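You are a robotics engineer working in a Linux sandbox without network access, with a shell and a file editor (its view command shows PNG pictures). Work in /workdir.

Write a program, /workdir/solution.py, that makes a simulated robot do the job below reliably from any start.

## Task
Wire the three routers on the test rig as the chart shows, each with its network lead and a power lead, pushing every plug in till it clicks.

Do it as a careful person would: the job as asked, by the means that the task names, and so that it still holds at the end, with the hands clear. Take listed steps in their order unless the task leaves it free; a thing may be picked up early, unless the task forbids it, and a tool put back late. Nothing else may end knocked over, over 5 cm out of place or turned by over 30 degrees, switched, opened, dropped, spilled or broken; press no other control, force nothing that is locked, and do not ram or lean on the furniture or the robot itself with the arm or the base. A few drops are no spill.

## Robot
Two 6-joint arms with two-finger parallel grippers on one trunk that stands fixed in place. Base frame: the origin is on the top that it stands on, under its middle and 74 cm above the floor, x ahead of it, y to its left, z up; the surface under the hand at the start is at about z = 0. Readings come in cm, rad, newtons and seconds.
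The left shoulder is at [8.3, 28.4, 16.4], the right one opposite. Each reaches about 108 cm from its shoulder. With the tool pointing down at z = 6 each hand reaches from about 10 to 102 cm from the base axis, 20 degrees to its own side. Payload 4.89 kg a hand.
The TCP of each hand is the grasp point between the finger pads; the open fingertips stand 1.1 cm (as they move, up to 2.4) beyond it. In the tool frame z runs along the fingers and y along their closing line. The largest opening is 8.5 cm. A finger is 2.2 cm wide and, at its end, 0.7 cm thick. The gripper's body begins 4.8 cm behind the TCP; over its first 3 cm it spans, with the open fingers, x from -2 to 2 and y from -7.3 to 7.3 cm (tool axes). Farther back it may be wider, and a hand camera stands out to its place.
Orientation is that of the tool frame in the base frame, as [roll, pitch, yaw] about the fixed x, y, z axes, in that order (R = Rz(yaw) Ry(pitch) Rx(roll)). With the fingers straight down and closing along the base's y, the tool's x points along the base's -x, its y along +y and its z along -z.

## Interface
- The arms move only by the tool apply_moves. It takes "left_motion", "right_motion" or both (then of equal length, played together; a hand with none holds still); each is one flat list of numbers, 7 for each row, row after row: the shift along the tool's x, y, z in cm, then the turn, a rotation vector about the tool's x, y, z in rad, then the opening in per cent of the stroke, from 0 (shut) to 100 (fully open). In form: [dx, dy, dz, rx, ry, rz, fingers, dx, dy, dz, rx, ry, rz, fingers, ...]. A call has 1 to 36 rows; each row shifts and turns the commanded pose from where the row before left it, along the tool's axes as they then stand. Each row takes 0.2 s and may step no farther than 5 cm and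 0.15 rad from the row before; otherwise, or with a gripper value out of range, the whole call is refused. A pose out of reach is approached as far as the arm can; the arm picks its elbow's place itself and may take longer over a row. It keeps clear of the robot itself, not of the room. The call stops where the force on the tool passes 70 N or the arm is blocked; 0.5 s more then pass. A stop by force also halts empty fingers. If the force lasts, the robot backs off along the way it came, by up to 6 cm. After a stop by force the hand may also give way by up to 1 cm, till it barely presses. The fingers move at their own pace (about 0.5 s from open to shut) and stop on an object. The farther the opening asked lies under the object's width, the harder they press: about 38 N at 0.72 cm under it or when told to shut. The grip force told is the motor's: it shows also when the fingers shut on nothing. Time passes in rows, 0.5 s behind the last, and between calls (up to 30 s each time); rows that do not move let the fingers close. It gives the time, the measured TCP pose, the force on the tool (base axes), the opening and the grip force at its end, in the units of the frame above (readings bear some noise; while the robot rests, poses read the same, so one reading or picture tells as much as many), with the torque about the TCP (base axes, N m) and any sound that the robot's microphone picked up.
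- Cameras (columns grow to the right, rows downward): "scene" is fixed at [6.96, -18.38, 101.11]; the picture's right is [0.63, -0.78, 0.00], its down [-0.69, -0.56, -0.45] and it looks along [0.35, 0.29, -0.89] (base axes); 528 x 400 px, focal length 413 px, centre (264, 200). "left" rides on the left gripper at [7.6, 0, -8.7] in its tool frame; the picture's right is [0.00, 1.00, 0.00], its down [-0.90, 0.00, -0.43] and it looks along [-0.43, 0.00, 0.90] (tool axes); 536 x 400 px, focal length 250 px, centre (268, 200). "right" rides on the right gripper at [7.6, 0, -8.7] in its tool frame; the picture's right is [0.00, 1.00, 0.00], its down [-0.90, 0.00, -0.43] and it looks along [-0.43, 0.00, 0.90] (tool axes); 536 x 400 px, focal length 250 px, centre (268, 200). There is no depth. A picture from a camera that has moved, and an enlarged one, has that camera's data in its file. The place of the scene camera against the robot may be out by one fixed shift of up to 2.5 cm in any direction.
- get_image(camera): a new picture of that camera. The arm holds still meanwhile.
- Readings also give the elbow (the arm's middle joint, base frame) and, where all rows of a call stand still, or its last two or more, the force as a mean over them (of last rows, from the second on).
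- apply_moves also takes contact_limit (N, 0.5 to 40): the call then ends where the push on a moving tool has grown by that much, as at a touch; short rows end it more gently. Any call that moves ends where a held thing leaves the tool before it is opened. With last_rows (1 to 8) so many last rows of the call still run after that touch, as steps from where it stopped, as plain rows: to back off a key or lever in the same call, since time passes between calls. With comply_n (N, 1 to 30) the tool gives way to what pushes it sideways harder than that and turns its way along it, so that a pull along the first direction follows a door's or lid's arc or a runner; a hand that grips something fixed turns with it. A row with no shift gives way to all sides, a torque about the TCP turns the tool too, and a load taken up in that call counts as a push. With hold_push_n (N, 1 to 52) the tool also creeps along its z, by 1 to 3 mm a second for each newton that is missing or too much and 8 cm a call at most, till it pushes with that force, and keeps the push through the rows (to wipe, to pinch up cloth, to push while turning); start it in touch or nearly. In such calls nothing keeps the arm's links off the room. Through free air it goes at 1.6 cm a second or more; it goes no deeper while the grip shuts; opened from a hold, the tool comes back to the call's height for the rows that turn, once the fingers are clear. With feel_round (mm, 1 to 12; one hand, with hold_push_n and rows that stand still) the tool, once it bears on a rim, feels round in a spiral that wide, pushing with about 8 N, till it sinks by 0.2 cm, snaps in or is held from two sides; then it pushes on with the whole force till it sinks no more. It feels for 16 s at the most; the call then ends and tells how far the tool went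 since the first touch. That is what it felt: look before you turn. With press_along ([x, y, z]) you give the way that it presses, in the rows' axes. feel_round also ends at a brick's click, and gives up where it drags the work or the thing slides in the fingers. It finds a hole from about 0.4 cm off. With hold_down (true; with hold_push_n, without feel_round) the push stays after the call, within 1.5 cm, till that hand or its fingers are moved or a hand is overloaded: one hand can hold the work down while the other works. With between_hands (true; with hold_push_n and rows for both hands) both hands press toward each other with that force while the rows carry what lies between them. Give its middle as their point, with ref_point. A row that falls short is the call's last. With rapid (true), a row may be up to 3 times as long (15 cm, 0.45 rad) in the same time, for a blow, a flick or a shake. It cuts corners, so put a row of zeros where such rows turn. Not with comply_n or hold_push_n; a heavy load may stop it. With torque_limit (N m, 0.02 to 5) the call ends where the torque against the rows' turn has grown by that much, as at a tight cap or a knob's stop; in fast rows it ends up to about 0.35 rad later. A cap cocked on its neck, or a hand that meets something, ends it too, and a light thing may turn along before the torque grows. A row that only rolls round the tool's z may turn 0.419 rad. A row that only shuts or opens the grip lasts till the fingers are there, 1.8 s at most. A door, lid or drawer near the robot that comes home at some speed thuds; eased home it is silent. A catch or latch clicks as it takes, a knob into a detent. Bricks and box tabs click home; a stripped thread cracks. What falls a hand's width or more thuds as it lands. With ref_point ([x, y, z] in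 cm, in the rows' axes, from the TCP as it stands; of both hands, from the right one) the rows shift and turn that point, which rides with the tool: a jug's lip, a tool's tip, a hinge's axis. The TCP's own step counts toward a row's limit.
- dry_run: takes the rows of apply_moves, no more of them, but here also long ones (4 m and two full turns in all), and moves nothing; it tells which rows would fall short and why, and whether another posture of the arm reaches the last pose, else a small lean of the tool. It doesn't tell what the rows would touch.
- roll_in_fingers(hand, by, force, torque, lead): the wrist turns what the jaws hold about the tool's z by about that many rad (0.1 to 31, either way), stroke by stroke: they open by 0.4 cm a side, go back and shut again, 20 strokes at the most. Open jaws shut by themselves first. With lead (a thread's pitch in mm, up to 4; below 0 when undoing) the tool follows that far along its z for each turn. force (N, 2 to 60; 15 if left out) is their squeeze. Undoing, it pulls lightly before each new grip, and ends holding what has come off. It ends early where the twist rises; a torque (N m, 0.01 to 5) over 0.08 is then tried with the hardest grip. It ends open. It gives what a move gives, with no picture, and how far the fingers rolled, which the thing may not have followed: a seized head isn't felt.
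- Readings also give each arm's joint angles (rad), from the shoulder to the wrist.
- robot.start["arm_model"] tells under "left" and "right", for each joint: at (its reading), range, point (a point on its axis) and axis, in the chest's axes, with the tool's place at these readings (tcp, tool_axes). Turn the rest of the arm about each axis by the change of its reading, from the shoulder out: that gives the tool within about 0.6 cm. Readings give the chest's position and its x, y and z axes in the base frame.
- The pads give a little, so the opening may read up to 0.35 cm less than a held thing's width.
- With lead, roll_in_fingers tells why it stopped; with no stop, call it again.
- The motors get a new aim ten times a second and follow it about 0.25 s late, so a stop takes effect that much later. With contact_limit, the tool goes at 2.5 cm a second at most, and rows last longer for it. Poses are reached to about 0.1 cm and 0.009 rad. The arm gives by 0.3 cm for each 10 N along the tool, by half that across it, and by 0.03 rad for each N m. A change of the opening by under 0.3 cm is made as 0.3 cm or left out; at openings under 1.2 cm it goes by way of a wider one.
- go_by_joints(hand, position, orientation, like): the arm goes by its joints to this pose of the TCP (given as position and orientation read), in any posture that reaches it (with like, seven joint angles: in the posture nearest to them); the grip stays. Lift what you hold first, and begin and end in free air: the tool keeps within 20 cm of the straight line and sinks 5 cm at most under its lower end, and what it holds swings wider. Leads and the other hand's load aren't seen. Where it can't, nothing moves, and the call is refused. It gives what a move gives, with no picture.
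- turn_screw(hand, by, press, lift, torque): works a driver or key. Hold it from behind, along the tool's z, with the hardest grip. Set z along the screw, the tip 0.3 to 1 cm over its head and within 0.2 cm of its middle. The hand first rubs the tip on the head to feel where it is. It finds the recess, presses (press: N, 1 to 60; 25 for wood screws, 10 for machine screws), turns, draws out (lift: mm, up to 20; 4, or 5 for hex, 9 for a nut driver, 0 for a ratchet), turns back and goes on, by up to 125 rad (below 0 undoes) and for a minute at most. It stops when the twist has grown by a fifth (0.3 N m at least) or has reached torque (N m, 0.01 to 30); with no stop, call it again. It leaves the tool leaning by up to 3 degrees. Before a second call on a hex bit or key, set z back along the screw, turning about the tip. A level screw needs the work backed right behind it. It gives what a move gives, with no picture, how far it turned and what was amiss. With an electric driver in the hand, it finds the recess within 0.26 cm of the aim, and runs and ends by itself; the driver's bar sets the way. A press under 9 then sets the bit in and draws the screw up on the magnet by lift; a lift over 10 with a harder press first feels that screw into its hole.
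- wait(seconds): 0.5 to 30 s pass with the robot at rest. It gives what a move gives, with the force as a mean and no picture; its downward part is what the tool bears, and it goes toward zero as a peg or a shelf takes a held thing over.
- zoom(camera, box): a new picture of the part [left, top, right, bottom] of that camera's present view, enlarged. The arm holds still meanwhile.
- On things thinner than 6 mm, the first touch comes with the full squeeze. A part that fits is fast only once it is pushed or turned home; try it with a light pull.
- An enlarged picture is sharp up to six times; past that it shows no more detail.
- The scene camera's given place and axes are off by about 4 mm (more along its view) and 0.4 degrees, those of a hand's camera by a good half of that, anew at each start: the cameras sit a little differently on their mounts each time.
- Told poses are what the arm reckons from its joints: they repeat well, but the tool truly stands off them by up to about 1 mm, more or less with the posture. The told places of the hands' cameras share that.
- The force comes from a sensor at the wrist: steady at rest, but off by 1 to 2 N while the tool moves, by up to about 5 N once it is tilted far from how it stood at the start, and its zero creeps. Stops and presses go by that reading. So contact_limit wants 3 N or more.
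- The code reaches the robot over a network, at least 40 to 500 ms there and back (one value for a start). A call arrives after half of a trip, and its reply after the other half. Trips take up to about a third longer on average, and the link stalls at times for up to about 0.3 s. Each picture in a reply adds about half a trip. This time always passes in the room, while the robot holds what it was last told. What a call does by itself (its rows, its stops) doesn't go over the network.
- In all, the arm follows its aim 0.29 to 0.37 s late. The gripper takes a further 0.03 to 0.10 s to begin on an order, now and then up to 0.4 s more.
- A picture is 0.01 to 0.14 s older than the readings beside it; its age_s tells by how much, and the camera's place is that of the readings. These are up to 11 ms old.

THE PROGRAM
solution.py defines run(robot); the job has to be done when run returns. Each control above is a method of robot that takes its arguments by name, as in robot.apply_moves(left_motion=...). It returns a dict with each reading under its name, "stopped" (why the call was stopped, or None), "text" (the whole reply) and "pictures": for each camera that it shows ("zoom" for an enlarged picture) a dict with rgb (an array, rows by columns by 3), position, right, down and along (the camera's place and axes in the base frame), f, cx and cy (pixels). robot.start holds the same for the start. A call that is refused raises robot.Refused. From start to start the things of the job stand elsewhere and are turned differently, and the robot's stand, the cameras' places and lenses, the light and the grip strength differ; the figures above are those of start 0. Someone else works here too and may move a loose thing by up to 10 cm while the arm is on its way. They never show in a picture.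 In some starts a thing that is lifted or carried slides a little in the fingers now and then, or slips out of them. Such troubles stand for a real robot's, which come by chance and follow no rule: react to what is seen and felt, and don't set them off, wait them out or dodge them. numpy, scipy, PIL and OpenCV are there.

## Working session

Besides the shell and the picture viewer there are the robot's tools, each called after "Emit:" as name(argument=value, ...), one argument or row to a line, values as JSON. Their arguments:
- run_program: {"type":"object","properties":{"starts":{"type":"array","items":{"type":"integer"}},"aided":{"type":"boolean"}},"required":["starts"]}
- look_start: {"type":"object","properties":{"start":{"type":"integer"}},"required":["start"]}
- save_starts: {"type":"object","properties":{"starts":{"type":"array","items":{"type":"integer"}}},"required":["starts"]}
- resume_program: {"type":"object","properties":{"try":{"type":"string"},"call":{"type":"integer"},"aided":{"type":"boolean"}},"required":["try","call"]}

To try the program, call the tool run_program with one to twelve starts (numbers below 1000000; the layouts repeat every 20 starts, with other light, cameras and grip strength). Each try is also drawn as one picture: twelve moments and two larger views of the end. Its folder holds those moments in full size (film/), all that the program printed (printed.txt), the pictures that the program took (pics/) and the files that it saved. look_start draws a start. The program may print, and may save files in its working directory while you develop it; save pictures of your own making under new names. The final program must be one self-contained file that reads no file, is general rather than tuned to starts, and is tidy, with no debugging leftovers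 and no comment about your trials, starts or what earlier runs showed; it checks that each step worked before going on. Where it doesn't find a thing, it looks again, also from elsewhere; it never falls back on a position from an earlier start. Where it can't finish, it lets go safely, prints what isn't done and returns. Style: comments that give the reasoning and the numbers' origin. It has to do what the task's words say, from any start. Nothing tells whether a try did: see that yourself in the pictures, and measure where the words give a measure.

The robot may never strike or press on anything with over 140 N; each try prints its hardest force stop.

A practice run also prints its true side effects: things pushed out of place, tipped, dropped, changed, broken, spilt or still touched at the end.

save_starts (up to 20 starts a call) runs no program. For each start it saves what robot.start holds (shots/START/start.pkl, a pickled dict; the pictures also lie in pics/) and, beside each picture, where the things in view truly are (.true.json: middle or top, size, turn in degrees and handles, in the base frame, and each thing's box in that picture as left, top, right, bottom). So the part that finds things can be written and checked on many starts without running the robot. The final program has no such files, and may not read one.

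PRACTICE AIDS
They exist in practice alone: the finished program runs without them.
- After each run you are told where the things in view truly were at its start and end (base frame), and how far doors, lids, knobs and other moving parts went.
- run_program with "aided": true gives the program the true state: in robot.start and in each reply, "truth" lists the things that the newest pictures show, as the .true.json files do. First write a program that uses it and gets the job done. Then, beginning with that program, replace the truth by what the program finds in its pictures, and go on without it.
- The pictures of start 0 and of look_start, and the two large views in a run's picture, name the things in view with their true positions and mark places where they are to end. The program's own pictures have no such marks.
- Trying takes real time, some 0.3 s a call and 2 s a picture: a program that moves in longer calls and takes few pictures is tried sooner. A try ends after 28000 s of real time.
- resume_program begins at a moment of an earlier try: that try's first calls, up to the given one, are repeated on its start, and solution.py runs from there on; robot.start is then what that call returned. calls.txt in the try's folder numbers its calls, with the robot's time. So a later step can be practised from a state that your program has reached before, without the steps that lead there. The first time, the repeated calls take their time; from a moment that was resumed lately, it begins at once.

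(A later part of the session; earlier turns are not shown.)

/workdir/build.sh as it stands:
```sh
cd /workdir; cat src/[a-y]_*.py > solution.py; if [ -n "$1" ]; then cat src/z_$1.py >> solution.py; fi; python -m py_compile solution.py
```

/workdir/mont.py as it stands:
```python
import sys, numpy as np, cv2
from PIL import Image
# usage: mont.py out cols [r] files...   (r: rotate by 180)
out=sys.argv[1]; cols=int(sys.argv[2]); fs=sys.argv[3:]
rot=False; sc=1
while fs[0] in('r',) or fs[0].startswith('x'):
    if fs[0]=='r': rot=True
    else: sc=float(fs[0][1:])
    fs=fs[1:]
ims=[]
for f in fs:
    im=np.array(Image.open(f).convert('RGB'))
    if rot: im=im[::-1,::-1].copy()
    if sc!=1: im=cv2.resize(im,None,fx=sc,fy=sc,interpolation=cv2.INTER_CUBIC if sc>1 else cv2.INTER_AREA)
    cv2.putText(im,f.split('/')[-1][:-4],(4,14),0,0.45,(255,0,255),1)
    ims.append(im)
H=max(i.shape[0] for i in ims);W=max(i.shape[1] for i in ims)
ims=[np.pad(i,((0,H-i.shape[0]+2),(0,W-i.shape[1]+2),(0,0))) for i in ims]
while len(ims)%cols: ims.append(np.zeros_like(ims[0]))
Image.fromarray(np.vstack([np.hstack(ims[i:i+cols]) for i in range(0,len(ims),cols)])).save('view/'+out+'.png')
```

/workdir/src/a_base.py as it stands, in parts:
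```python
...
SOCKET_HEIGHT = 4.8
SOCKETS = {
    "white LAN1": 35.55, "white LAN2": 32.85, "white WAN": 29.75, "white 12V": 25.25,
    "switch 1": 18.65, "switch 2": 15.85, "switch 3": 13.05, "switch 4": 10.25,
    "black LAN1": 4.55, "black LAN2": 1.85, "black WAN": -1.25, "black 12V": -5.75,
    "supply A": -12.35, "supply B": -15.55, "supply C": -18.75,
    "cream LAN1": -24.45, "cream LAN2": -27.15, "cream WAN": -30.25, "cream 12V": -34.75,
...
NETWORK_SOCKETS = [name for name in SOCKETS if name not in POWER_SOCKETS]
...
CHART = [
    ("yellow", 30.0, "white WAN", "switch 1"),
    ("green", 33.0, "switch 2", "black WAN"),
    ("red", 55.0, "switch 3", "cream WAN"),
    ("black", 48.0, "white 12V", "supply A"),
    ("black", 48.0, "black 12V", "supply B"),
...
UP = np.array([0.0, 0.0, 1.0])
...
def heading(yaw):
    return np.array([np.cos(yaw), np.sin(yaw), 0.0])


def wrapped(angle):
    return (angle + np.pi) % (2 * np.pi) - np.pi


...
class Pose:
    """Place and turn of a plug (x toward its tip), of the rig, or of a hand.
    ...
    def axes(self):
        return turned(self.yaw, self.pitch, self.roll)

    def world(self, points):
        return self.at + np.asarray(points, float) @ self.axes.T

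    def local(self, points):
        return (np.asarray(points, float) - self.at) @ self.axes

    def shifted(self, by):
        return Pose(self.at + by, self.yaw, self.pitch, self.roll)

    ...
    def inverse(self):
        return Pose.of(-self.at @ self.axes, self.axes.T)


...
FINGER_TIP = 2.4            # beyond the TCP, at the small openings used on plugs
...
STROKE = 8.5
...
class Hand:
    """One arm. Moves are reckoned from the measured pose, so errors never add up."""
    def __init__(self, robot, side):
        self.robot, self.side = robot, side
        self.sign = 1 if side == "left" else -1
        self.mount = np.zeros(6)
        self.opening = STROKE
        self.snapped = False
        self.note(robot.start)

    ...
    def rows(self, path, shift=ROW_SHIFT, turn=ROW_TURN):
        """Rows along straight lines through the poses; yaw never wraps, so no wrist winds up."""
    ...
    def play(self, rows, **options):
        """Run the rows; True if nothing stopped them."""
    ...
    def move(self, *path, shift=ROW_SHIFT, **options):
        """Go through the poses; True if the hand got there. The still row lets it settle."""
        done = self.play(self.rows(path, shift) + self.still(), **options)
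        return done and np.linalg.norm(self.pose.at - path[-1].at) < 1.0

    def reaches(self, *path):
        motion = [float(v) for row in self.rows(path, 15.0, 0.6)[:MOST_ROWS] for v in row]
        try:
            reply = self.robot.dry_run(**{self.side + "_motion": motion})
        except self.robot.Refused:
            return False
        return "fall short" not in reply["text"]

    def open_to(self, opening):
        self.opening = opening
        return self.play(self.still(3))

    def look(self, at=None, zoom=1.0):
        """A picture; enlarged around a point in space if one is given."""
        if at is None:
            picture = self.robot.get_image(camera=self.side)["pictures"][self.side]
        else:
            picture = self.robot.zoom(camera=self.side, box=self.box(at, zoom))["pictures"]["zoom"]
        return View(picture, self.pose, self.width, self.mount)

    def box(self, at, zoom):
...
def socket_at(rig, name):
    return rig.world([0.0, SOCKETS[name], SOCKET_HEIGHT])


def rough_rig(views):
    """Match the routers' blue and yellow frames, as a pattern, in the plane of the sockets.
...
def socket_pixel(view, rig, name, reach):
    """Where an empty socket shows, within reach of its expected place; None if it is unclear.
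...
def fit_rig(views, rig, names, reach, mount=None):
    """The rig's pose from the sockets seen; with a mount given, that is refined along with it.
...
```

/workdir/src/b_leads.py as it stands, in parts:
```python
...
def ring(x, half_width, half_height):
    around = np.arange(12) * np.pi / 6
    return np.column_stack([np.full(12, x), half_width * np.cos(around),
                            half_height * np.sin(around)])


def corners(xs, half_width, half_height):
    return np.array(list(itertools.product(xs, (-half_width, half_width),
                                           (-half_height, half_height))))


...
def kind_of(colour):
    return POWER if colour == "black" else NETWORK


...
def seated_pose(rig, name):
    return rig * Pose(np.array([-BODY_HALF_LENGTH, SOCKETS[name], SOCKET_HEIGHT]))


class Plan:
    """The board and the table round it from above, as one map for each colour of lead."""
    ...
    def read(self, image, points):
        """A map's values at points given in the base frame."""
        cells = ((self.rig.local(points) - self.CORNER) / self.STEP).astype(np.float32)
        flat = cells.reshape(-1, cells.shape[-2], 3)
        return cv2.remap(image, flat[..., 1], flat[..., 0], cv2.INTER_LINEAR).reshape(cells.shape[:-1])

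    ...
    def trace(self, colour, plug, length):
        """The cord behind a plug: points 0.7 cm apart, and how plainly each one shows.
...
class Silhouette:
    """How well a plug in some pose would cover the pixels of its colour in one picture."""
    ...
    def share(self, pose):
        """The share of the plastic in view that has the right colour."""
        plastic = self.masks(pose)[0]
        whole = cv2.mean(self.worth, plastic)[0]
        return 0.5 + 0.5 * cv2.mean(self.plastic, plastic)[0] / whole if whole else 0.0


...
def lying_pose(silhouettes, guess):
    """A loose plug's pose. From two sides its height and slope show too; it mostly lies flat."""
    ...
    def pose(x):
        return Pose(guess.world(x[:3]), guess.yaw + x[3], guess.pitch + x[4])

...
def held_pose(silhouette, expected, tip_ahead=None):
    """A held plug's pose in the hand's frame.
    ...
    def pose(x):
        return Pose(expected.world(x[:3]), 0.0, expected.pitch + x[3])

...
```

View /workdir/view/a.png

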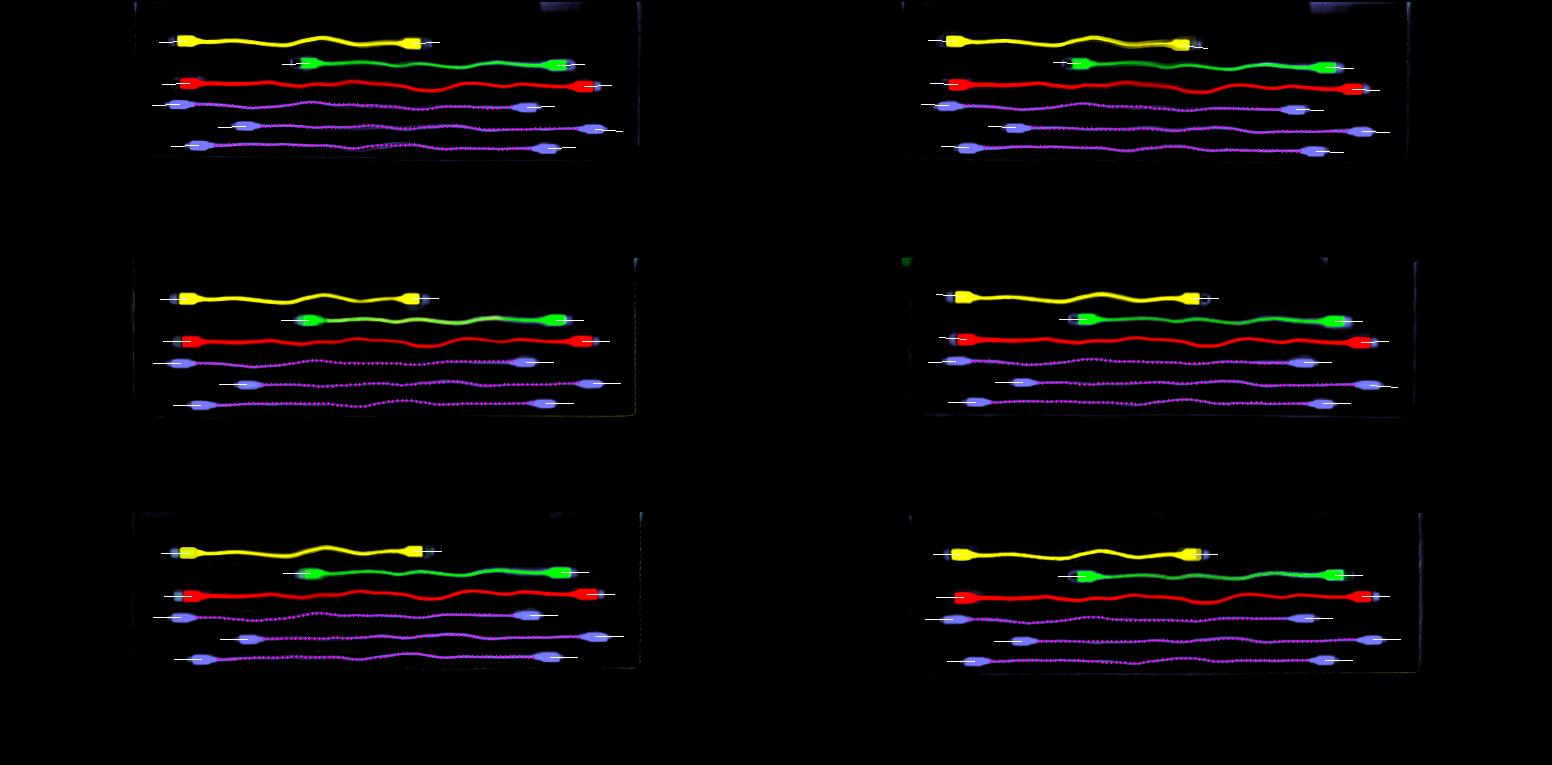

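```bash
cd /workdir; cat > src/d_job.py <<'E'


# ---------------------------------------------------------------- the job
# Leads nearest the boxes go first, so that no plug has to come out from under a finished loop.
ORDER = ["white WAN", "switch 1", "switch 2", "switch 3", "black WAN", "cream WAN",
         "white 12V", "supply A", "supply B", "cream 12V", "supply C", "black 12V"]
ATTEMPTS = 10
TRAVEL_HEIGHT = 16.0    # of the TCP with empty fingers; the boxes are 8.2 high
CARRY_HEIGHT = 9.0      # of a held plug: above the plugs that are in, and their cords
GRIP_BEHIND = 0.45      # behind the body's middle, so the fingers stay off the box at the end
GRIP_DEPTH = 0.75       # only the fingers' thin ends fit between the plugs in the switch
TOUCH, SNAG = 4.0, 9.0  # the moving force sensor is off by 2 N; the rig slides at about 21 N


class Unfinished(Exception):
    """The job cannot go on."""


@dataclass(eq=False)
class End:
    """One end of a lead, named by the socket it is meant for."""
    socket: str
    colour: str
    cord: float
    other: "End" = None
    seen: Pose = None       # where its plug lay when last seen
    found: bool = False     # did it show in the latest survey?
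    stirred: bool = False   # has its lead been handled since then?
    plugged: bool = False


def grip_on(plug, lean):
    """The hand's pose that holds this plug."""
    tips = plug * Pose(np.array([-GRIP_BEHIND, 0.0, PLUG_HEIGHT / 2 - GRIP_DEPTH]), 0.0, lean)
    return Pose(tips.world(FINGER_TIP * UP), plug.yaw, tips.pitch)


def raised(pose, height):
    return pose.shifted(max(0.0, height - pose.at[2]) * UP)


class Job:
    def __init__(self, robot):
        self.robot = robot
        self.left, self.right = self.hands = Hand(robot, "left"), Hand(robot, "right")
        self.rig = self.plan = None
        self.ends = {}
        for colour, cord, *sockets in CHART:
            first, second = (End(socket, colour, cord) for socket in sockets)
            first.other, second.other = second, first
            self.ends.update({first.socket: first, second.socket: second})

    # ------------------------------------------------------------ getting ready
    def park(self, hand):
        """High and out on its own side, where the other arm has the whole rig to itself."""
        place = Pose(np.array([36.0, hand.sign * 45.0, 37.0]))
        if np.linalg.norm(hand.pose.at - place.at) > 2.0:
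            hand.move(raised(hand.pose, TRAVEL_HEIGHT), place)

    def take(self, hand):
        """Clear the way for this hand."""
        self.park(self.right if hand is self.left else self.left)
        return hand

    def find_rig(self):
        views = []
        for hand, x, y in ((self.left, 31, 8), (self.right, 31, -14), (self.left, 38, 28),
                           (self.right, 38, -32), (self.left, 22, 0), (self.right, 45, -5)):
            self.take(hand).move(Pose(np.array([x, y, 26.0]), 0.0, 0.45))
            views.append(hand.look())
            self.rig, routers = rough_rig(views)
            if routers == 3 or (routers == 2 and len(views) >= 4):
                return
        raise Unfinished("the rig was not found")

    def calibrate(self, hand):
        """Find how the camera really sits on the hand, from the sockets seen from six sides."""
        self.take(hand)
        for along in (4.0 + 4.0 * hand.sign, 14.0, -4.0):
            views = []
            for yaw, lean, back, above in ((0, 0.65, 10, 9), (0.75, 0.3, 8, 8), (0, 0, 3, 8),
                                           (-0.75, 0.3, 8, 8), (0, 0.35, 9, 9), (0, 0, 9, 7.5)):
                at = np.array([0, along, SOCKET_HEIGHT + above]) - back * heading(yaw)
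                hand.move(self.rig * Pose(at, yaw, lean))
                views.append(hand.look())
            rig = self.rig
            for names, reach in ((NETWORK_SOCKETS, 1.2), (NETWORK_SOCKETS, 0.6), (SOCKETS, 0.3)):
                rig, mount, agreeing = fit_rig(views, rig, names, reach, hand.mount)
            log(hand.side, agreeing, rig.at, np.degrees(rig.yaw), mount[:3], mount[3:] * 1000)
            if agreeing >= 28:
                self.rig, hand.mount = rig, mount
                return
        raise Unfinished("the sockets could not be made out")

    # ------------------------------------------------------------ keeping track of the plugs
    def survey(self, variant):
        """Map the board, each hand looking down on its half; variants look from elsewhere."""
        back, aside, height = ((8, 19, 28), (12, 27, 30), (5, 15, 24))[variant % 3]
        views = []
        for hand in self.hands:
            hand.opening = STROKE
            hand.move(raised(hand.pose, TRAVEL_HEIGHT),
                      self.rig * Pose(np.array([-back, hand.sign * aside, height]), 0.0, -0.25))
            views.append(hand.look())
        fixtures = [seated_pose(self.rig, end.socket).world(corners((-1.6, 1.6), 1.0, 0.9))
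                    for end in self.ends.values() if end.plugged]
        fixtures += [hand.base + np.vstack([ring(z, 10.5, 10.5) for z in (0, 15)])[:, ::-1]
                     for hand in self.hands]
        self.plan = Plan(views, self.rig, fixtures)
        for colour in COLOURS:
            self.identify([end for end in self.ends.values()
                           if end.colour == colour and not end.plugged])

    def joined(self, colour, cord, plugs):
        """Which of these plugs does a cord lead to which?"""
        links = np.zeros((len(plugs), len(plugs)), bool)
        for i, plug in enumerate(plugs):
            path, _ = self.plan.trace(colour, plug, cord + 1.5)
            for j, other in enumerate(plugs):
                last = other.local(path[-8:])
                arrives = np.hypot(last[:, 0] + RELIEF_END + 1, last[:, 1]).min() < 0.8
                if i != j and arrives and last[-1, 0] > last[0, 0] + 3:
                    links[i, j] = links[j, i] = True
        return links

    def identify(self, ends):
        """Share the plugs that show among the loose ends of one colour, in the likeliest way."""
        if not ends:
            return
        found = self.plan.plugs(ends[0].colour)[:len(ends) + 1]
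        plugs = [pose for _, pose in found]
        slots = max(len(found) + 1, len(ends))      # those past the plugs stand for "not seen"
        cost = np.full((len(ends), slots), 3.0)
        for (k, end), (j, (score, plug)) in itertools.product(enumerate(ends), enumerate(found)):
            cost[k, j] = 4 * (1.2 - score)
            if end.seen is None:    # like leads are named in the order in which they lie
                cost[k, j] += 0.002 * k * self.rig.local(plug.at)[0]
            else:
                moved = (np.log1p(np.linalg.norm(plug.at - end.seen.at) / 1.5)
                         + 0.5 * abs(wrapped(plug.yaw - end.seen.yaw)))
                cost[k, j] += (0.3 if end.stirred else 0.8) * moved
            if end.other.plugged and (np.linalg.norm(plug.at - socket_at(self.rig, end.other.socket))
                                      > end.cord + 7):
                cost[k, j] += 10
        choices = np.array(list(itertools.permutations(range(slots), len(ends))))
        totals = cost[np.arange(len(ends)), choices].sum(axis=1)
        if len(ends) > 2 or (len(ends) == 2 and ends[0].other is not ends[1]):
            links = np.zeros((slots, slots))
            links[:len(plugs), :len(plugs)] = self.joined(ends[0].colour, ends[0].cord, plugs)
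            for a, b in itertools.combinations(range(len(ends)), 2):
                totals += (-3 if ends[a].other is ends[b] else 3) * links[choices[:, a], choices[:, b]]
        for end, j in zip(ends, choices[totals.argmin()]):
            end.found = j < len(plugs)
            if end.found:
                end.seen, end.stirred = plugs[j], False
        for end in ends:    # the plug farther left goes to the socket farther left
            other = end.other
            if end.found and other in ends and other.found and (
                    (SOCKETS[end.socket] - SOCKETS[other.socket])
                    * (self.rig.local(end.seen.at) - self.rig.local(other.seen.at))[1] < 0):
                end.seen, other.seen = other.seen, end.seen

    # ------------------------------------------------------------ moving a plug
    def before_socket(self, end, held, gap, aside=0.0, above=0.0):
        """The hand's pose that sets the held plug's tip this far before its socket."""
        at = np.array([-gap - kind_of(end.colour).tip, SOCKETS[end.socket] + aside,
                       SOCKET_HEIGHT + above])
        return self.rig * Pose(at) * held.inverse()

    @staticmethod
    def way(start, goal):
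        """Up, over and down; forward first, as an arm cannot pass close by its own base."""
        height = CARRY_HEIGHT + FINGER_TIP
        start, over = raised(start, height), raised(goal, height)
        at = np.array([max(start.at[0], over.at[0]), 0.7 * start.at[1] + 0.3 * over.at[1], height])
        middle = Pose(at, (start.yaw + over.yaw) / 2, (start.pitch + over.pitch) / 2)
        return [start, middle, over, goal]

    def hands_by_nearness(self, y):
        return self.hands if y > 0 else self.hands[::-1]

    def grips(self, plug, leans):
        """Ways to hold a plug; leaning takes the wrist out from the arm's base."""
        yaws = [plug.yaw] + [plug.yaw - 2 * np.pi * np.sign(plug.yaw)] * int(abs(plug.yaw) > 2.0)
        return [(Pose(plug.at, yaw, plug.pitch), lean) for lean in leans for yaw in yaws]

    def choose(self, end):
        """A hand and grip that reach from the plug right into its socket, if there are any."""
        for hand in self.hands_by_nearness(end.seen.at[1] + socket_at(self.rig, end.socket)[1]):
            self.take(hand)
            for plug, lean in self.grips(end.seen, (0.0, 0.15, 0.3, 0.45)):
                grip = grip_on(plug, lean)
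                held = grip.inverse() * plug
                if hand.reaches(raised(grip, TRAVEL_HEIGHT), grip,
                                *self.way(grip, self.before_socket(end, held, CHECK_GAP)),
                                self.before_socket(end, held, -2.0)):
                    return hand, plug, lean
        return None

    def pick(self, hand, end, plug, lean):
        """Look closely, then grip. Returns the plug's pose in the hand, or why there is none."""
        kind = kind_of(end.colour)
        hover = grip_on(plug, lean).shifted(7.0 * UP)
        side = plug.axes[:, 1] * np.sign(plug.axes[:, 1] @ (plug.at - hand.base))
        hand.opening = kind.width + 1.1
        silhouettes = []
        for path in ([raised(hover.shifted(9.0 * side), TRAVEL_HEIGHT)], [hover]):
            hand.move(raised(hand.pose, path[0].at[2]), *path)
            silhouettes.insert(0, Silhouette(hand.look(plug.at, 2.5), self.rig, end.colour, plug))
        closer, score = lying_pose(silhouettes, plug)
        backward, other_score = lying_pose(silhouettes, Pose(plug.at, plug.yaw + np.pi))
        shares = [s.share(closer) for s in silhouettes]
        log("close", end.socket, hand.side, lean, plug.at, plug.yaw, "->", closer.at, closer.yaw,
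            closer.pitch, "score", score, other_score, shares)
        if other_score > score + 0.3 or min(shares) < 0.6:
            return "unclear"
        end.seen = closer
        end.stirred = end.other.stirred = True
        grip = grip_on(closer, lean)
        hand.move(grip.shifted(2.5 * UP))
        if hand.move(grip.shifted(0.5 * UP), shift=0.5, contact_limit=TOUCH):
            hand.move(grip, shift=0.25, contact_limit=TOUCH)
        log("down", hand.pose.at - grip.at, hand.force, hand.stopped)
        if hand.pose.at[2] < grip.at[2] + 0.25:
            hand.open_to(0.0)
            log("grip", hand.width, hand.force)
            if abs(hand.width - kind.width) < 0.15:
                held = hand.pose.inverse() * closer
                return Pose(held.at * [1, 0, 1], 0.0, held.pitch)
        self.let_go(hand, max(hand.width, kind.width) + 0.6)
        return "obstructed"

    def let_go(self, hand, opening):
        hand.open_to(opening)
        hand.move(raised(hand.pose, TRAVEL_HEIGHT - 4))

    @staticmethod
    def holds(hand, end):
        return abs(hand.width - kind_of(end.colour).width) < 0.2

    def lay_down(self, hand, end, held, spot):
        """Set the held plug on the board; it is let go only once it is down."""
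        goal = spot * held.inverse()
        if hand.move(*self.way(hand.pose, goal.shifted(0.8 * UP)), contact_limit=SNAG):
            hand.move(goal.shifted(-0.3 * UP), shift=0.2, contact_limit=TOUCH)
        elif self.holds(hand, end):
            hand.move(Pose(np.r_[hand.pose.at[:2], goal.at[2]], hand.pose.yaw, hand.pose.pitch),
                      contact_limit=TOUCH)
        end.seen = hand.pose * held
        self.let_go(hand, kind_of(end.colour).width + 1.0)

    # ------------------------------------------------------------ plugging in
    def measure_held(self, hand, end, held, tip_ahead=None):
        near = hand.pose * held
        silhouette = Silhouette(hand.look(near.at, 3.0), self.rig, end.colour, near, dimmest=0.8)
        seen = held_pose(silhouette, held, tip_ahead)
        log("held", held.at, held.pitch, "->", seen.at - held.at, seen.pitch - held.pitch,
            silhouette.share(hand.pose * seen))
        return seen

    def find_socket(self, hand, name):
        """Correct the rig's place by this socket, seen just beyond the held plug."""
        view = hand.look(socket_at(self.rig, name), 3.5)
        for reach in (0.4, 0.8):
            pixel = socket_pixel(view, self.rig, name, reach)
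            if pixel is not None:
                ray = view.axes @ np.r_[(pixel - view.centre) / view.f, 1.0]
                socket = view.at + ray * (SOCKET_HEIGHT - view.at[2]) / ray[2]
                log("socket", socket - socket_at(self.rig, name))
                self.rig = self.rig.shifted(socket - socket_at(self.rig, name))
                return True
        log("socket not seen")
        return False

    def depth(self, hand, end, held):
        """How far the held plug's tip is beyond the front of the box."""
        return self.rig.local((hand.pose * held).world([kind_of(end.colour).tip, 0, 0]))[0]

    def nudge(self, hand, forward):
        return hand.play(hand.rows([hand.pose.shifted(forward * self.rig.axes[:, 0])]))

    def insert(self, hand, end, held):
        kind = kind_of(end.colour)
        if not hand.move(*self.way(hand.pose, self.before_socket(end, held, CHECK_GAP)),
                         contact_limit=SNAG) or not self.holds(hand, end):
            log("carry ended", hand.stopped, hand.width, hand.force, hand.pose.at)
            return False
        held = self.measure_held(hand, end, held)
        hand.move(self.before_socket(end, held, 2.0), contact_limit=TOUCH)
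        self.find_socket(hand, end.socket)
        home = kind.tip - BODY_HALF_LENGTH
        for aside, above in ((0, 0), (0, 0.22), (0, -0.22), (0.22, 0), (-0.22, 0)):
            for gap in (1.1, 0.5):
                hand.move(self.before_socket(end, held, gap, aside, above), contact_limit=TOUCH)
            hand.snapped = False
            hand.move(self.before_socket(end, held, -home, aside, above), shift=0.1,
                      contact_limit=11.0)
            log("entry", aside, above, self.depth(hand, end, held), hand.force,
                self.rig.local((hand.pose * held).world([kind.tip, 0, 0])) - [0, SOCKETS[end.socket], SOCKET_HEIGHT], hand.width)
            if not self.holds(hand, end):
                return False
            if self.depth(hand, end, held) > 0.3:
                break
        else:
            return False
        for _ in range(16):
            push = -hand.force @ self.rig.axes[:, 0]
            if hand.snapped or push > 23:
                break
            self.nudge(hand, 0.25 if push < 8 else 0.1)
            log("  push", self.depth(hand, end, held), hand.force, hand.snapped)
        if not hand.snapped:
            hand.move(self.before_socket(end, held, 2.0), shift=0.3)
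            return False
        self.nudge(hand, 0.04 * (hand.force @ self.rig.axes[:, 0]))
        log("  eased", self.depth(hand, end, held), hand.force)
        self.let_go(hand, kind.width + (0.4 if "switch" in end.socket else 0.7))
        return True

    def connect(self, end):
        for attempt in range(ATTEMPTS):
            self.survey(attempt)
            log("survey", {e.socket: (*self.rig.local(e.seen.at)[:2].round(1).tolist(), round(np.degrees(e.seen.yaw))) if e.found else None for e in self.ends.values() if not e.plugged})
            if not end.found:
                continue
            choice = self.choose(end)
            if choice is None:
                log("no way to", end.socket)
                return
            hand, plug, lean = choice
            held = self.pick(hand, end, plug, lean)
            if isinstance(held, str):
                log(held)
                if attempt >= 1:
                    return
                continue
            end.plugged = self.insert(hand, end, held)
            if end.plugged:
                log("PLUGGED", end.socket)
                return
            if self.holds(hand, end):
                hand.move(self.before_socket(end, held, CHECK_GAP), contact_limit=SNAG)
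                self.lay_down(hand, end, held, self.rig * Pose(np.array([-8.0, SOCKETS[end.socket], LYING_HEIGHT])))
            if attempt >= 2:
                return


CHECK_GAP = 4.3


def log(*things):
    def short(t):
        if isinstance(t, (float, np.floating)):
            return f"{t:.2f}"
        if isinstance(t, np.ndarray) or (isinstance(t, list) and t and isinstance(t[0], float)):
            return "[" + " ".join(f"{v:.2f}" for v in t) + "]"
        return str(t)
    print(*map(short, things))


def run(robot):
    job = Job(robot)
    for hand in job.hands:
        hand.move(raised(hand.pose, 37.0))
    job.park(job.left)
    job.find_rig()
    for hand in job.hands[::-1]:
        job.calibrate(hand)
    for name in ORDER:
        job.connect(job.ends[name])
    job.survey(0)
    for hand in job.hands:
        job.park(hand)
    print("not done:", [name for name, end in job.ends.items() if not end.plugged])
E
python - <<'E'
s=open('/workdir/src/a_base.py').read()
s=s.replace('''        self.mount = np.zeros(6)
''','''        first_joint = robot.start["arm_model"][side]["point"][0]
        self.base = (np.array(robot.start["chest position"]) + first_joint) * [1, 1, 0]
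        self.mount = np.zeros(6)
''')
open('/workdir/src/a_base.py','w').write(s)
E
sh build.sh
```

```text
(no output)
```

Emit:
run_program(
  starts=[18],
)

```text
start 18: the program ran to its end; ended at 946 s after 462 calls; force stops 0; side effects: none; picture: runs/017_start18/film.png
truly, at the start (base frame, cm): yellow network lead middle [37.8, 19.2, 1.7]; yellow network plug middle [37.8, 36.4, 2.0], turned 0.0 degrees; yellow network plug middle [37.8, 1.9, 2.0], turned -180.0 degrees; green network lead middle [34.6, -0.8, 1.7]; green network plug middle [34.6, 17.9, 2.0], turned 0.0 degrees; green network plug middle [34.6, -19.6, 2.0], turned -180.0 degrees; red network lead middle [31.4, 6.2, 1.7]; red network plug middle [31.4, 35.9, 2.0], turned 0.0 degrees; black power lead middle [28.1, 11.2, 1.6]; black power plug middle [28.2, 37.2, 2.0], turned 0.0 degrees; black power lead middle [24.9, 1.2, 1.6]; black power plug middle [25.0, 27.2, 2.0], turned 0.0 degrees; black power lead middle [22.0, 8.2, 1.6]; black power plug middle [22.0, 34.2, 2.0], turned 0.0 degrees; wiring chart middle [64.9, 3.8, 14.8], turned -89.0 degrees; router test rig middle [38.2, 6.2, 4.1], turned -90.0 degrees
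truly, at the end (base frame, cm): yellow network lead middle [34.1, 30.7, 3.5]; yellow network plug middle [43.1, 36.1, 4.8], turned -93.0 degrees; yellow network plug middle [43.2, 24.8, 4.8], turned -88.0 degrees; green network lead middle [33.9, 13.4, 3.4]; green network plug middle [43.2, 22.0, 4.8], turned -89.0 degrees; green network plug middle [43.3, 5.0, 4.8], turned -90.0 degrees; red network lead middle [31.8, -1.1, 2.2]; red network plug middle [31.7, 28.2, 2.0], turned -7.0 degrees; red network plug middle [43.2, -24.0, 4.8], turned -92.0 degrees; black power lead middle [33.4, 12.7, 3.1]; black power plug middle [43.1, 31.4, 4.8], turned -89.0 degrees; black power plug middle [43.1, -6.1, 4.8], turned -91.0 degrees; black power lead middle [29.7, -4.9, 2.8]; black power plug middle [43.0, 0.5, 4.8], turned -90.0 degrees; black power plug middle [43.1, -9.3, 4.8], turned -90.0 degrees; black power lead middle [29.8, -20.8, 2.8]

grip 1.20 [-0.60 -0.60 0.00]
held [0.48 -0.00 -2.23] -0.00 -> [-0.04 0.01 0.00] -0.02 0.98
socket [0.03 -0.03 0.00]
entry 0 0 0.35 [0.30 -0.50 -0.60] [0.35 -0.00 0.03] 1.20
  push 0.35 [-8.30 -0.50 4.40] False
  push 0.35 [-8.50 -0.70 4.50] False
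  push 0.42 [-11.00 0.60 5.50] False
  push 0.45 [-12.40 0.60 5.70] False
  push 0.52 [-14.50 -0.90 6.40] False
  push 0.53 [-15.60 -1.00 6.60] False
  push 0.94 [-8.60 0.10 4.20] True
  eased 0.94 [1.60 1.30 1.70]
PLUGGED cream 12V
survey {'switch 3': (-12.6, 22.1, 85), 'black 12V': (-19.4, 20.0, 90), 'supply C': (-21.1, 9.5, 100)}
close supply C left 0.00 [23.35 15.76 2.00] 1.75 -> [23.36 15.27 1.96] 1.82 0.05 score 9.39 8.90 [0.99 0.98]
down [0.06 0.00 -0.02] [-0.50 0.20 -0.10] None
grip 1.24 [-1.30 -0.10 1.30]
held [0.46 0.00 -2.27] 0.00 -> [0.71 0.05 0.00] -0.01 0.97
socket [0.06 0.05 0.00]
entry 0 0 0.54 [0.10 -0.30 -0.70] [0.54 -0.03 0.04] 1.20
  push 0.54 [-6.70 1.00 1.10] False
  push 0.54 [-13.20 1.90 2.90] False
  push 0.55 [-15.80 1.10 2.70] False
  push 0.58 [-18.20 1.60 3.80] False
  push 0.59 [-18.90 1.90 3.90] False
  push 0.61 [-20.90 0.90 4.20] False
  push 0.67 [-24.20 2.00 5.30] False
survey {'switch 3': (-12.6, 21.9, 85), 'black 12V': (-19.4, 20.0, 90), 'supply C': (-7.4, -18.7, -5)}
close supply C right 0.00 [37.03 -12.40 2.00] -0.09 -> [36.97 -12.41 1.99] -0.02 0.00 score 8.78 7.56 [1.00 0.98]
down [0.06 -0.05 -0.00] [-0.20 -0.40 0.00] None
grip 1.20 [-0.50 -1.30 0.70]
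held [0.38 0.00 -2.28] 0.00 -> [0.04 0.01 0.00] -0.00 0.98
socket [-0.08 -0.04 0.00]
entry 0 0 0.44 [1.40 -1.10 0.10] [0.44 -0.04 0.01] 1.20
  push 0.42 [-5.70 -3.90 1.70] False
  push 0.52 [-11.40 -4.00 3.10] False
  push 0.56 [-13.20 -2.00 3.10] False
  push 0.60 [-15.40 -3.50 3.90] False
  push 0.62 [-16.30 -3.40 3.90] False
  push 0.97 [-8.60 -2.80 1.70] True
  eased 0.97 [0.90 -3.50 -1.00]
PLUGGED supply C
survey {'switch 3': (-12.6, 22.1, 85), 'black 12V': (-19.4, 19.8, 90)}
close black 12V left 0.00 [24.99 26.12 2.00] 1.57 -> [24.99 26.16 1.85] 1.55 0.01 score 8.86 7.84 [0.99 0.99]
down [-0.02 -0.05 -0.06] [0.10 -0.30 -0.10] None
grip 1.20 [0.00 -0.10 -0.30]
held [0.50 -0.00 -2.18] -0.00 -> [0.11 0.07 -0.00] 0.00 0.99
socket [0.07 0.04 -0.00]
entry 0 0 0.53 [-9.20 0.20 -1.00] [0.53 -0.02 -0.13] 1.20
  push 0.58 [-11.50 0.80 -0.60] False
  push 0.60 [-12.30 0.50 -0.20] False
  push 0.66 [-14.20 -0.90 0.10] False
  push 1.04 [-8.40 -0.90 -1.40] True
  eased 1.05 [2.70 0.40 -4.00]
PLUGGED black 12V
not done: ['switch 3']
```

```bash
cd /workdir; cat runs/017_start18/printed.txt | grep -v '^  push' | cut -c1-420
```

```text
right 52 [44.35 6.25 0.00] 0.02 [0.07 -0.01 0.52] [-3.79 3.34 1.23]
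left 45 [44.38 6.30 0.00] -0.05 [-0.04 0.18 0.40] [-3.99 1.14 -0.76]
survey {'white WAN': (-6.6, 30.0, 90), 'switch 1': (-6.5, -3.9, -90), 'switch 2': (-9.8, 11.5, 90), 'black WAN': (-9.6, -25.7, -90), 'switch 3': (-13.0, 29.6, 90), 'cream WAN': (-12.9, -29.8, -90), 'white 12V': (-16.1, 30.9, 90), 'supply A': (-16.1, -21.2, -90), 'black 12V': (-19.4, 21.0, 90), 'supply B': (-19.2, -31.2, -90), 'supply C': (-22.4, 28.1, 90), 'cream 12V': (-22.2, -24.2, -90)}
close white WAN left 0.00 [37.76 36.35 2.00] 1.57 -> [37.76 36.35 2.00] 1.58 -0.01 score 11.51 6.15 [0.99 0.99]
down [0.04 -0.01 0.06] [0.20 0.10 0.20] None
grip 1.48 [0.40 0.10 -0.20]
held [0.45 0.00 -2.31] -0.01 -> [-0.05 0.11 0.00] 0.03 0.97
socket [-0.01 0.01 0.00]
entry 0 0 0.77 [1.00 1.40 -0.80] [0.77 0.04 0.01] 1.48
  eased 1.14 [3.70 2.10 -1.00]
PLUGGED white WAN
survey {'switch 1': (-8.2, 3.2, -65), 'switch 2': (-9.8, 11.4, 90), 'black WAN': (-9.7, -25.8, -90), 'switch 3': (-13.0, 29.6, 90), 'cream WAN': (-12.9, -29.8, -90), 'white 12V': (-16.1, 30.9, 90), 'supply A': (-16.1, -21.2, -90), 'black 12V': (-19.4, 21.0, 90), 'supply B': (-19.2, -31.2, -90), 'supply C': (-22.4, 28.1, 90), 'cream 12V': (-22.2, -24.2, -90)}
close switch 1 left 0.00 [36.22 9.51 2.00] -1.13 -> [36.23 9.26 2.08] -1.13 -0.04 score 11.08 6.11 [0.99 0.97]
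down [-0.05 -0.04 0.09] [0.10 -0.10 0.00] None
grip 1.52 [0.40 -0.20 0.20]
held [0.46 0.00 -2.26] -0.00 -> [0.05 0.07 -0.01] 0.00 0.99
socket [-0.02 0.02 0.00]
entry 0 0 0.85 [0.30 0.30 0.00] [0.85 -0.02 0.04] 1.48
  eased 1.25 [-0.20 -0.20 -0.60]
PLUGGED switch 1
survey {'switch 2': (-9.8, 11.4, 90), 'black WAN': (-9.7, -25.8, -90), 'switch 3': (-12.9, 29.6, 95), 'cream WAN': (-12.9, -29.8, -90), 'white 12V': (-16.1, 30.9, 90), 'supply A': (-16.1, -21.2, -90), 'black 12V': (-19.4, 21.0, 90), 'supply B': (-19.2, -31.3, -90), 'supply C': (-22.4, 28.0, 90), 'cream 12V': (-22.2, -24.2, -90)}
close switch 2 left 0.00 [34.55 17.78 2.00] 1.57 -> [34.61 17.86 2.03] 1.57 -0.03 score 11.09 5.87 [0.97 0.96]
down [-0.00 -0.03 0.05] [-0.20 0.30 0.00] None
grip 1.48 [0.00 0.20 -0.20]
held [0.49 -0.00 -2.29] 0.00 -> [0.00 0.08 0.00] 0.03 0.98
socket [0.03 -0.03 -0.00]
entry 0 0 0.83 [0.10 0.20 0.20] [0.83 0.04 0.00] 1.52
  eased 1.26 [2.80 -1.20 -1.90]
PLUGGED switch 2
survey {'black WAN': (-11.4, -13.9, -75), 'switch 3': (-13.1, 29.8, 95), 'cream WAN': (-12.9, -29.8, -90), 'white 12V': (-16.3, 31.1, 90), 'supply A': (-16.1, -21.2, -90), 'black 12V': (-19.4, 21.0, 90), 'supply B': (-19.3, -31.1, -90), 'supply C': (-22.4, 28.1, 90), 'cream 12V': (-22.2, -24.2, -90)}
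close switch 3 left 0.00 [31.30 36.05 2.00] 1.66 -> [31.36 35.87 1.95] 1.58 -0.01 score 7.65 2.29 [0.81 0.80]
down [0.09 0.00 0.96] [0.00 -0.10 1.40] stopped in row 6 (left hand): the force on the tool changed by as much as was asked; the commanded pose now lies on the row's line, as far along as the tool got
obstructed
survey {'black WAN': (-11.5, -13.7, -75), 'switch 3': (-12.9, 29.8, 90), 'cream WAN': (-12.9, -29.7, -90), 'white 12V': (-16.3, 31.1, 90), 'supply A': (-16.1, -21.2, -90), 'black 12V': (-19.4, 21.0, 90), 'supply B': (-19.2, -31.3, -90), 'supply C': (-22.4, 28.1, 90), 'cream 12V': (-22.2, -24.2, -90)}
close switch 3 left 0.00 [31.45 36.05 2.00] 1.57 -> [31.41 35.81 2.10] 1.57 0.00 score 7.76 2.38 [0.81 0.80]
down [0.16 0.00 0.78] [0.10 -0.30 2.50] stopped in row 6 (left hand): the force on the tool changed by as much as was asked; the commanded pose now lies on the row's line, as far along as the tool got
obstructed
survey {'black WAN': (-11.4, -13.9, -75), 'switch 3': (-12.9, 29.6, 90), 'cream WAN': (-12.9, -29.8, -90), 'white 12V': (-16.1, 30.9, 90), 'supply A': (-16.1, -21.2, -90), 'black 12V': (-19.4, 21.0, 90), 'supply B': (-19.2, -31.3, -90), 'supply C': (-22.4, 28.1, 90), 'cream 12V': (-22.2, -24.2, -90)}
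close black WAN right 0.00 [32.91 -7.60 2.00] -1.31 -> [32.90 -7.70 1.97] -1.32 0.03 score 10.84 6.01 [0.97 0.98]
down [0.02 -0.03 -0.01] [-0.20 -0.60 0.00] None
grip 1.52 [1.10 -0.40 1.60]
held [0.41 -0.00 -2.29] -0.00 -> [0.19 -0.01 0.02] -0.00 0.98
socket [-0.02 -0.06 0.00]
entry 0 0 0.87 [-1.30 -0.60 -0.40] [0.87 0.01 -0.01] 1.52
  eased 1.36 [3.10 -1.10 -1.30]
PLUGGED black WAN
survey {'switch 3': (-13.1, 29.5, 95), 'cream WAN': (-12.8, -29.6, -90), 'white 12V': (-16.1, 31.1, 90), 'supply A': (-16.1, -21.2, -90), 'black 12V': (-19.4, 21.0, 90), 'supply B': (-19.2, -31.3, -90), 'supply C': (-22.4, 28.2, 90), 'cream 12V': (-22.2, -24.1, -90)}
close cream WAN right 0.00 [31.52 -23.40 2.00] -1.57 -> [31.45 -23.40 1.96] -1.61 0.01 score 11.11 6.16 [0.99 0.99]
down [-0.03 0.06 0.03] [0.20 -0.60 -0.10] None
grip 1.52 [-0.10 -0.90 -0.30]
held [0.51 0.00 -2.28] 0.00 -> [0.02 0.04 0.00] 0.01 0.98
socket [0.07 0.01 0.00]
entry 0 0 0.84 [-1.30 -0.10 -0.90] [0.84 0.01 -0.01] 1.52
  eased 1.18 [1.80 1.10 -1.50]
PLUGGED cream WAN
survey {'switch 3': (-12.9, 22.2, 85), 'white 12V': (-16.3, 31.2, 90), 'supply A': (-16.1, -21.2, -90), 'black 12V': (-19.4, 21.2, 90), 'supply B': (-19.3, -31.1, -90), 'supply C': (-22.6, 28.1, 90), 'cream 12V': (-22.2, -24.2, -90)}
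close white 12V left 0.30 [28.20 37.51 2.00] 1.57 -> [28.22 36.88 1.97] 1.57 0.19 score 9.63 8.52 [0.97 0.98]
down [0.02 0.01 0.19] [-0.90 0.40 0.70] stopped in row 4 (left hand): the force on the tool changed by as much as was asked; the commanded pose now lies on the row's line, as far along as the tool got
grip 1.24 [0.20 0.30 1.10]
held [0.37 0.00 -2.58] -0.30 -> [0.57 0.04 -0.11] 0.00 0.93
socket [-0.04 0.06 0.00]
entry 0 0 0.14 [-1.60 0.20 -0.20] [0.14 -0.05 0.02] 1.24
entry 0 0.22 0.22 [-1.70 -0.30 1.80] [0.22 -0.02 0.20] 1.24
entry 0 -0.22 0.14 [-1.70 -0.30 0.10] [0.14 0.06 -0.26] 1.24
entry 0.22 0 0.14 [-1.80 -0.20 -0.50] [0.14 0.21 -0.06] 1.24
entry -0.22 0 0.14 [-1.60 -0.10 -0.20] [0.14 -0.24 0.00] 1.24
survey {'switch 3': (-12.8, 21.9, 85), 'white 12V': (-8.0, 27.2, 20), 'supply A': (-16.1, -19.4, -90), 'black 12V': (-19.4, 21.0, 90), 'supply B': (-19.2, -31.3, -90), 'supply C': (-22.4, 28.1, 90), 'cream 12V': (-22.2, -24.2, -90)}
close white 12V left 0.00 [36.41 33.51 2.00] 0.35 -> [36.29 33.42 2.23] 0.32 0.00 score 8.89 8.15 [0.98 0.99]
down [0.01 -0.01 0.01] [-0.40 0.10 0.00] None
grip 1.20 [-0.30 -0.20 0.20]
held [0.43 0.00 -2.25] -0.00 -> [-0.03 0.05 -0.01] -0.10 0.97
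socket [-0.04 0.01 0.00]
entry 0 0 0.26 [0.60 -0.60 -0.70] [0.26 -0.03 0.13] 1.20
entry 0 0.22 0.41 [-0.60 -0.90 -0.80] [0.41 -0.04 0.14] 1.20
  eased 0.87 [4.80 -1.90 -4.30]
PLUGGED white 12V
survey {'switch 3': (-12.6, 22.1, 85), 'supply A': (-16.1, -19.3, -90), 'black 12V': (-19.4, 21.0, 90), 'supply B': (-19.2, -31.3, -90), 'supply C': (-22.4, 28.1, 90), 'cream 12V': (-22.2, -24.2, -90)}
close supply A right 0.00 [28.23 -12.97 2.00] -1.57 -> [28.25 -12.97 2.00] -1.56 0.01 score 8.89 8.05 [0.98 1.00]
down [0.03 0.06 -0.02] [-0.90 0.00 -0.20] None
grip 1.20 [-1.00 -0.40 -0.20]
held [0.52 -0.00 -2.22] 0.01 -> [0.06 0.01 0.00] 0.00 0.98
socket [0.01 -0.07 0.00]
entry 0 0 0.38 [0.50 0.90 -1.20] [0.38 -0.03 0.00] 1.20
  eased 1.00 [2.90 -2.10 -1.40]
PLUGGED supply A
survey {'switch 3': (-12.6, 22.1, 85), 'black 12V': (-19.4, 21.0, 90), 'supply B': (-19.2, -31.3, -90), 'supply C': (-22.4, 28.1, 90), 'cream 12V': (-22.2, -24.2, -90)}
close supply B right 0.00 [25.08 -25.03 2.00] -1.57 -> [25.02 -24.94 1.96] -1.57 0.01 score 8.91 7.98 [0.99 0.99]
down [-0.03 0.02 0.05] [-0.20 -0.80 -0.40] None
grip 1.20 [-0.60 -0.60 -0.80]
held [0.43 0.00 -2.27] -0.01 -> [0.04 0.01 -0.00] -0.00 0.98
socket [0.01 0.02 -0.00]
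entry 0 0 0.48 [-0.70 -0.10 -0.40] [0.48 -0.03 -0.03] 1.20
  eased 0.99 [3.00 -1.90 -1.40]
PLUGGED supply B
survey {'switch 3': (-12.6, 22.1, 85), 'black 12V': (-19.4, 20.0, 90), 'supply C': (-22.4, 28.1, 90), 'cream 12V': (-22.2, -24.2, -90)}
close cream 12V right 0.00 [22.09 -17.96 2.00] -1.57 -> [22.08 -17.95 2.02] -1.54 0.02 score 8.74 7.81 [0.97 0.99]
down [0.03 0.03 -0.02] [-0.60 -0.40 0.30] None
grip 1.20 [-0.60 -0.60 0.00]
held [0.48 -0.00 -2.23] -0.00 -> [-0.04 0.01 0.00] -0.02 0.98
socket [0.03 -0.03 0.00]
entry 0 0 0.35 [0.30 -0.50 -0.60] [0.35 -0.00 0.03] 1.20
  eased 0.94 [1.60 1.30 1.70]
PLUGGED cream 12V
survey {'switch 3': (-12.6, 22.1, 85), 'black 12V': (-19.4, 20.0, 90), 'supply C': (-21.1, 9.5, 100)}
close supply C left 0.00 [23.35 15.76 2.00] 1.75 -> [23.36 15.27 1.96] 1.82 0.05 score 9.39 8.90 [0.99 0.98]
down [0.06 0.00 -0.02] [-0.50 0.20 -0.10] None
grip 1.24 [-1.30 -0.10 1.30]
held [0.46 0.00 -2.27] 0.00 -> [0.71 0.05 0.00] -0.01 0.97
socket [0.06 0.05 0.00]
entry 0 0 0.54 [0.10 -0.30 -0.70] [0.54 -0.03 0.04] 1.20
survey {'switch 3': (-12.6, 21.9, 85), 'black 12V': (-19.4, 20.0, 90), 'supply C': (-7.4, -18.7, -5)}
close supply C right 0.00 [37.03 -12.40 2.00] -0.09 -> [36.97 -12.41 1.99] -0.02 0.00 score 8.78 7.56 [1.00 0.98]
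down [0.06 -0.05 -0.00] [-0.20 -0.40 0.00] None
grip 1.20 [-0.50 -1.30 0.70]
held [0.38 0.00 -2.28] 0.00 -> [0.04 0.01 0.00] -0.00 0.98
socket [-0.08 -0.04 0.00]
entry 0 0 0.44 [1.40 -1.10 0.10] [0.44 -0.04 0.01] 1.20
  eased 0.97 [0.90 -3.50 -1.00]
PLUGGED supply C
survey {'switch 3': (-12.6, 22.1, 85), 'black 12V': (-19.4, 19.8, 90)}
close black 12V left 0.00 [24.99 26.12 2.00] 1.57 -> [24.99 26.16 1.85] 1.55 0.01 score 8.86 7.84 [0.99 0.99]
down [-0.02 -0.05 -0.06] [0.10 -0.30 -0.10] None
grip 1.20 [0.00 -0.10 -0.30]
held [0.50 -0.00 -2.18] -0.00 -> [0.11 0.07 -0.00] 0.00 0.99
socket [0.07 0.04 -0.00]
entry 0 0 0.53 [-9.20 0.20 -1.00] [0.53 -0.02 -0.13] 1.20
  eased 1.05 [2.70 0.40 -4.00]
PLUGGED black 12V
not done: ['switch 3']
```

```bash
cd /workdir; ls runs/017_start18/pics | grep png | tr '\n' ' '; ls runs/017_start18/film
```

```text
000_left.png 000_right.png 000_scene.png 008_left.png 012_right.png 014_right.png 017_right.png 019_right.png 022_right.png 024_right.png 028_left.png 031_left.png 033_left.png 036_left.png 038_left.png 041_left.png 043_left.png 046_right.png 051_zoom.png 053_zoom.png 062_zoom.png 064_zoom.png 079_left.png 082_right.png 087_zoom.png 089_zoom.png 097_zoom.png 099_zoom.png 113_left.png 115_right.png 120_zoom.png 122_zoom.png 130_zoom.png 132_zoom.png 146_left.png 148_right.png 153_zoom.png 155_zoom.png 162_left.png 164_right.png 168_zoom.png 171_zoom.png 177_left.png 180_right.png 184_zoom.png 186_zoom.png 193_zoom.png 196_zoom.png 212_left.png 214_right.png 219_zoom.png 221_zoom.png 228_zoom.png 230_zoom.png 242_left.png 244_right.png 250_zoom.png 252_zoom.png 259_zoom.png 261_zoom.png 285_left.png 287_right.png 292_zoom.png 294_zoom.png 300_zoom.png 302_zoom.png 319_left.png 321_right.png 326_zoom.png 328_zoom.png 334_zoom.png 336_zoom.png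 351_left.png 353_right.png 357_zoom.png 359_zoom.png 366_zoom.png 368_zoom.png 382_left.png 384_right.png 388_zoom.png 390_zoom.png 397_zoom.png 399_zoom.png 414_left.png 416_right.png 421_zoom.png 423_zoom.png 429_zoom.png 431_zoom.png 450_left.png 452_right.png 456_zoom.png 459_zoom.png 465_zoom.png 467_zoom.png 481_left.png 483_right.png 488_zoom.png 490_zoom.png 496_zoom.png 498_zoom.png 511_left.png 513_right.png 00_0s.png
01_42s.png
02_68s.png
03_108s.png
04_166s.png
05_233s.png
06_294s.png
07_406s.png
08_562s.png
09_747s.png
10_831s.png
11_946s.png
```

View /workdir/runs/017_start18/film.png

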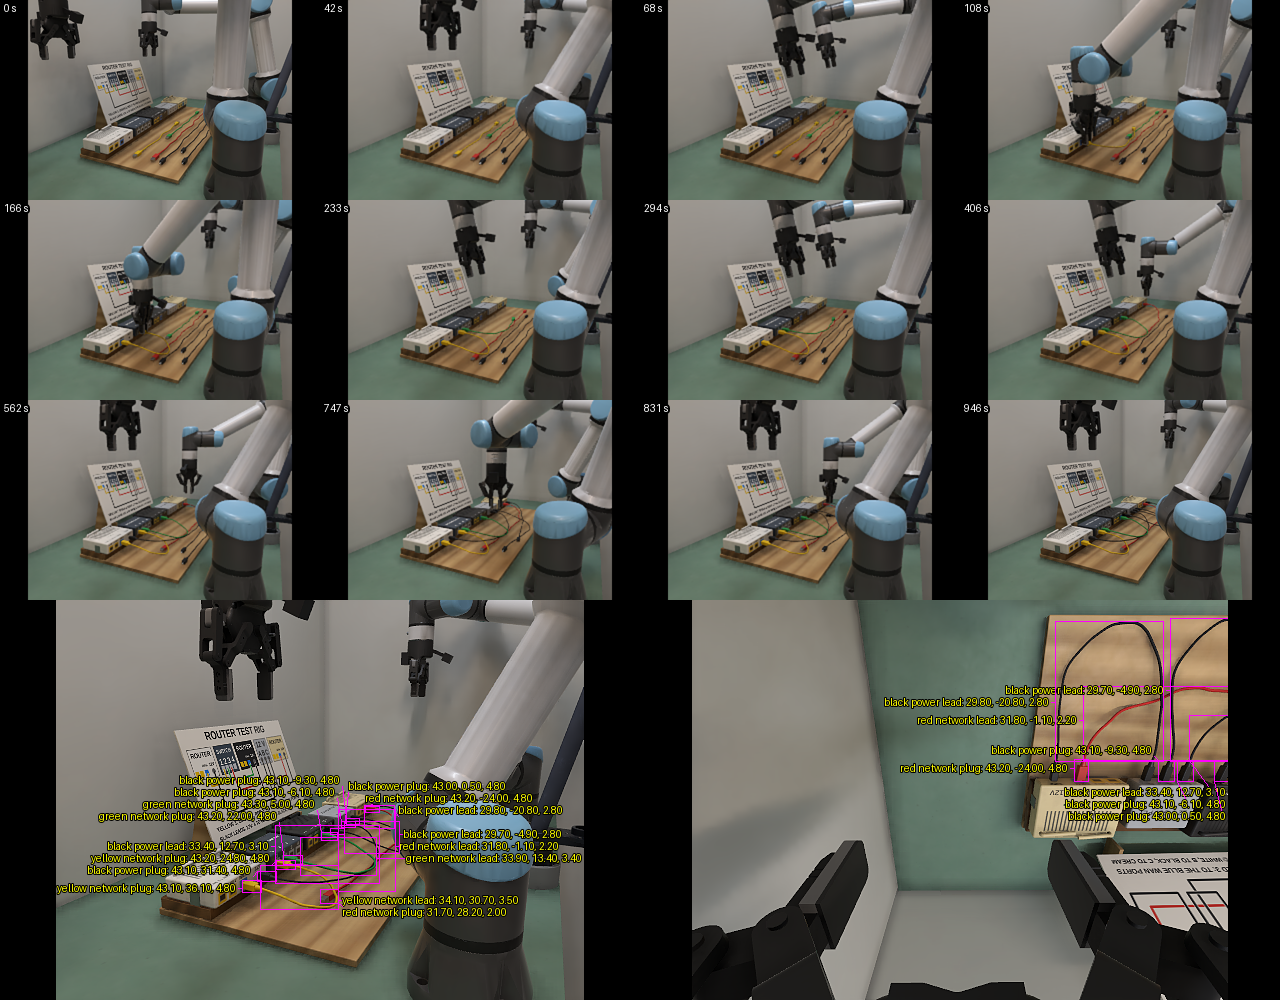

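```bash
cd /workdir; P=runs/017_start18/pics; python mont.py a 3 r $P/146_left.png $P/155_zoom.png $P/511_left.png $P/252_zoom.png $P/259_zoom.png $P/261_zoom.png $P/423_zoom.png $P/429_zoom.png $P/513_right.png
```

```text
(no output)
```

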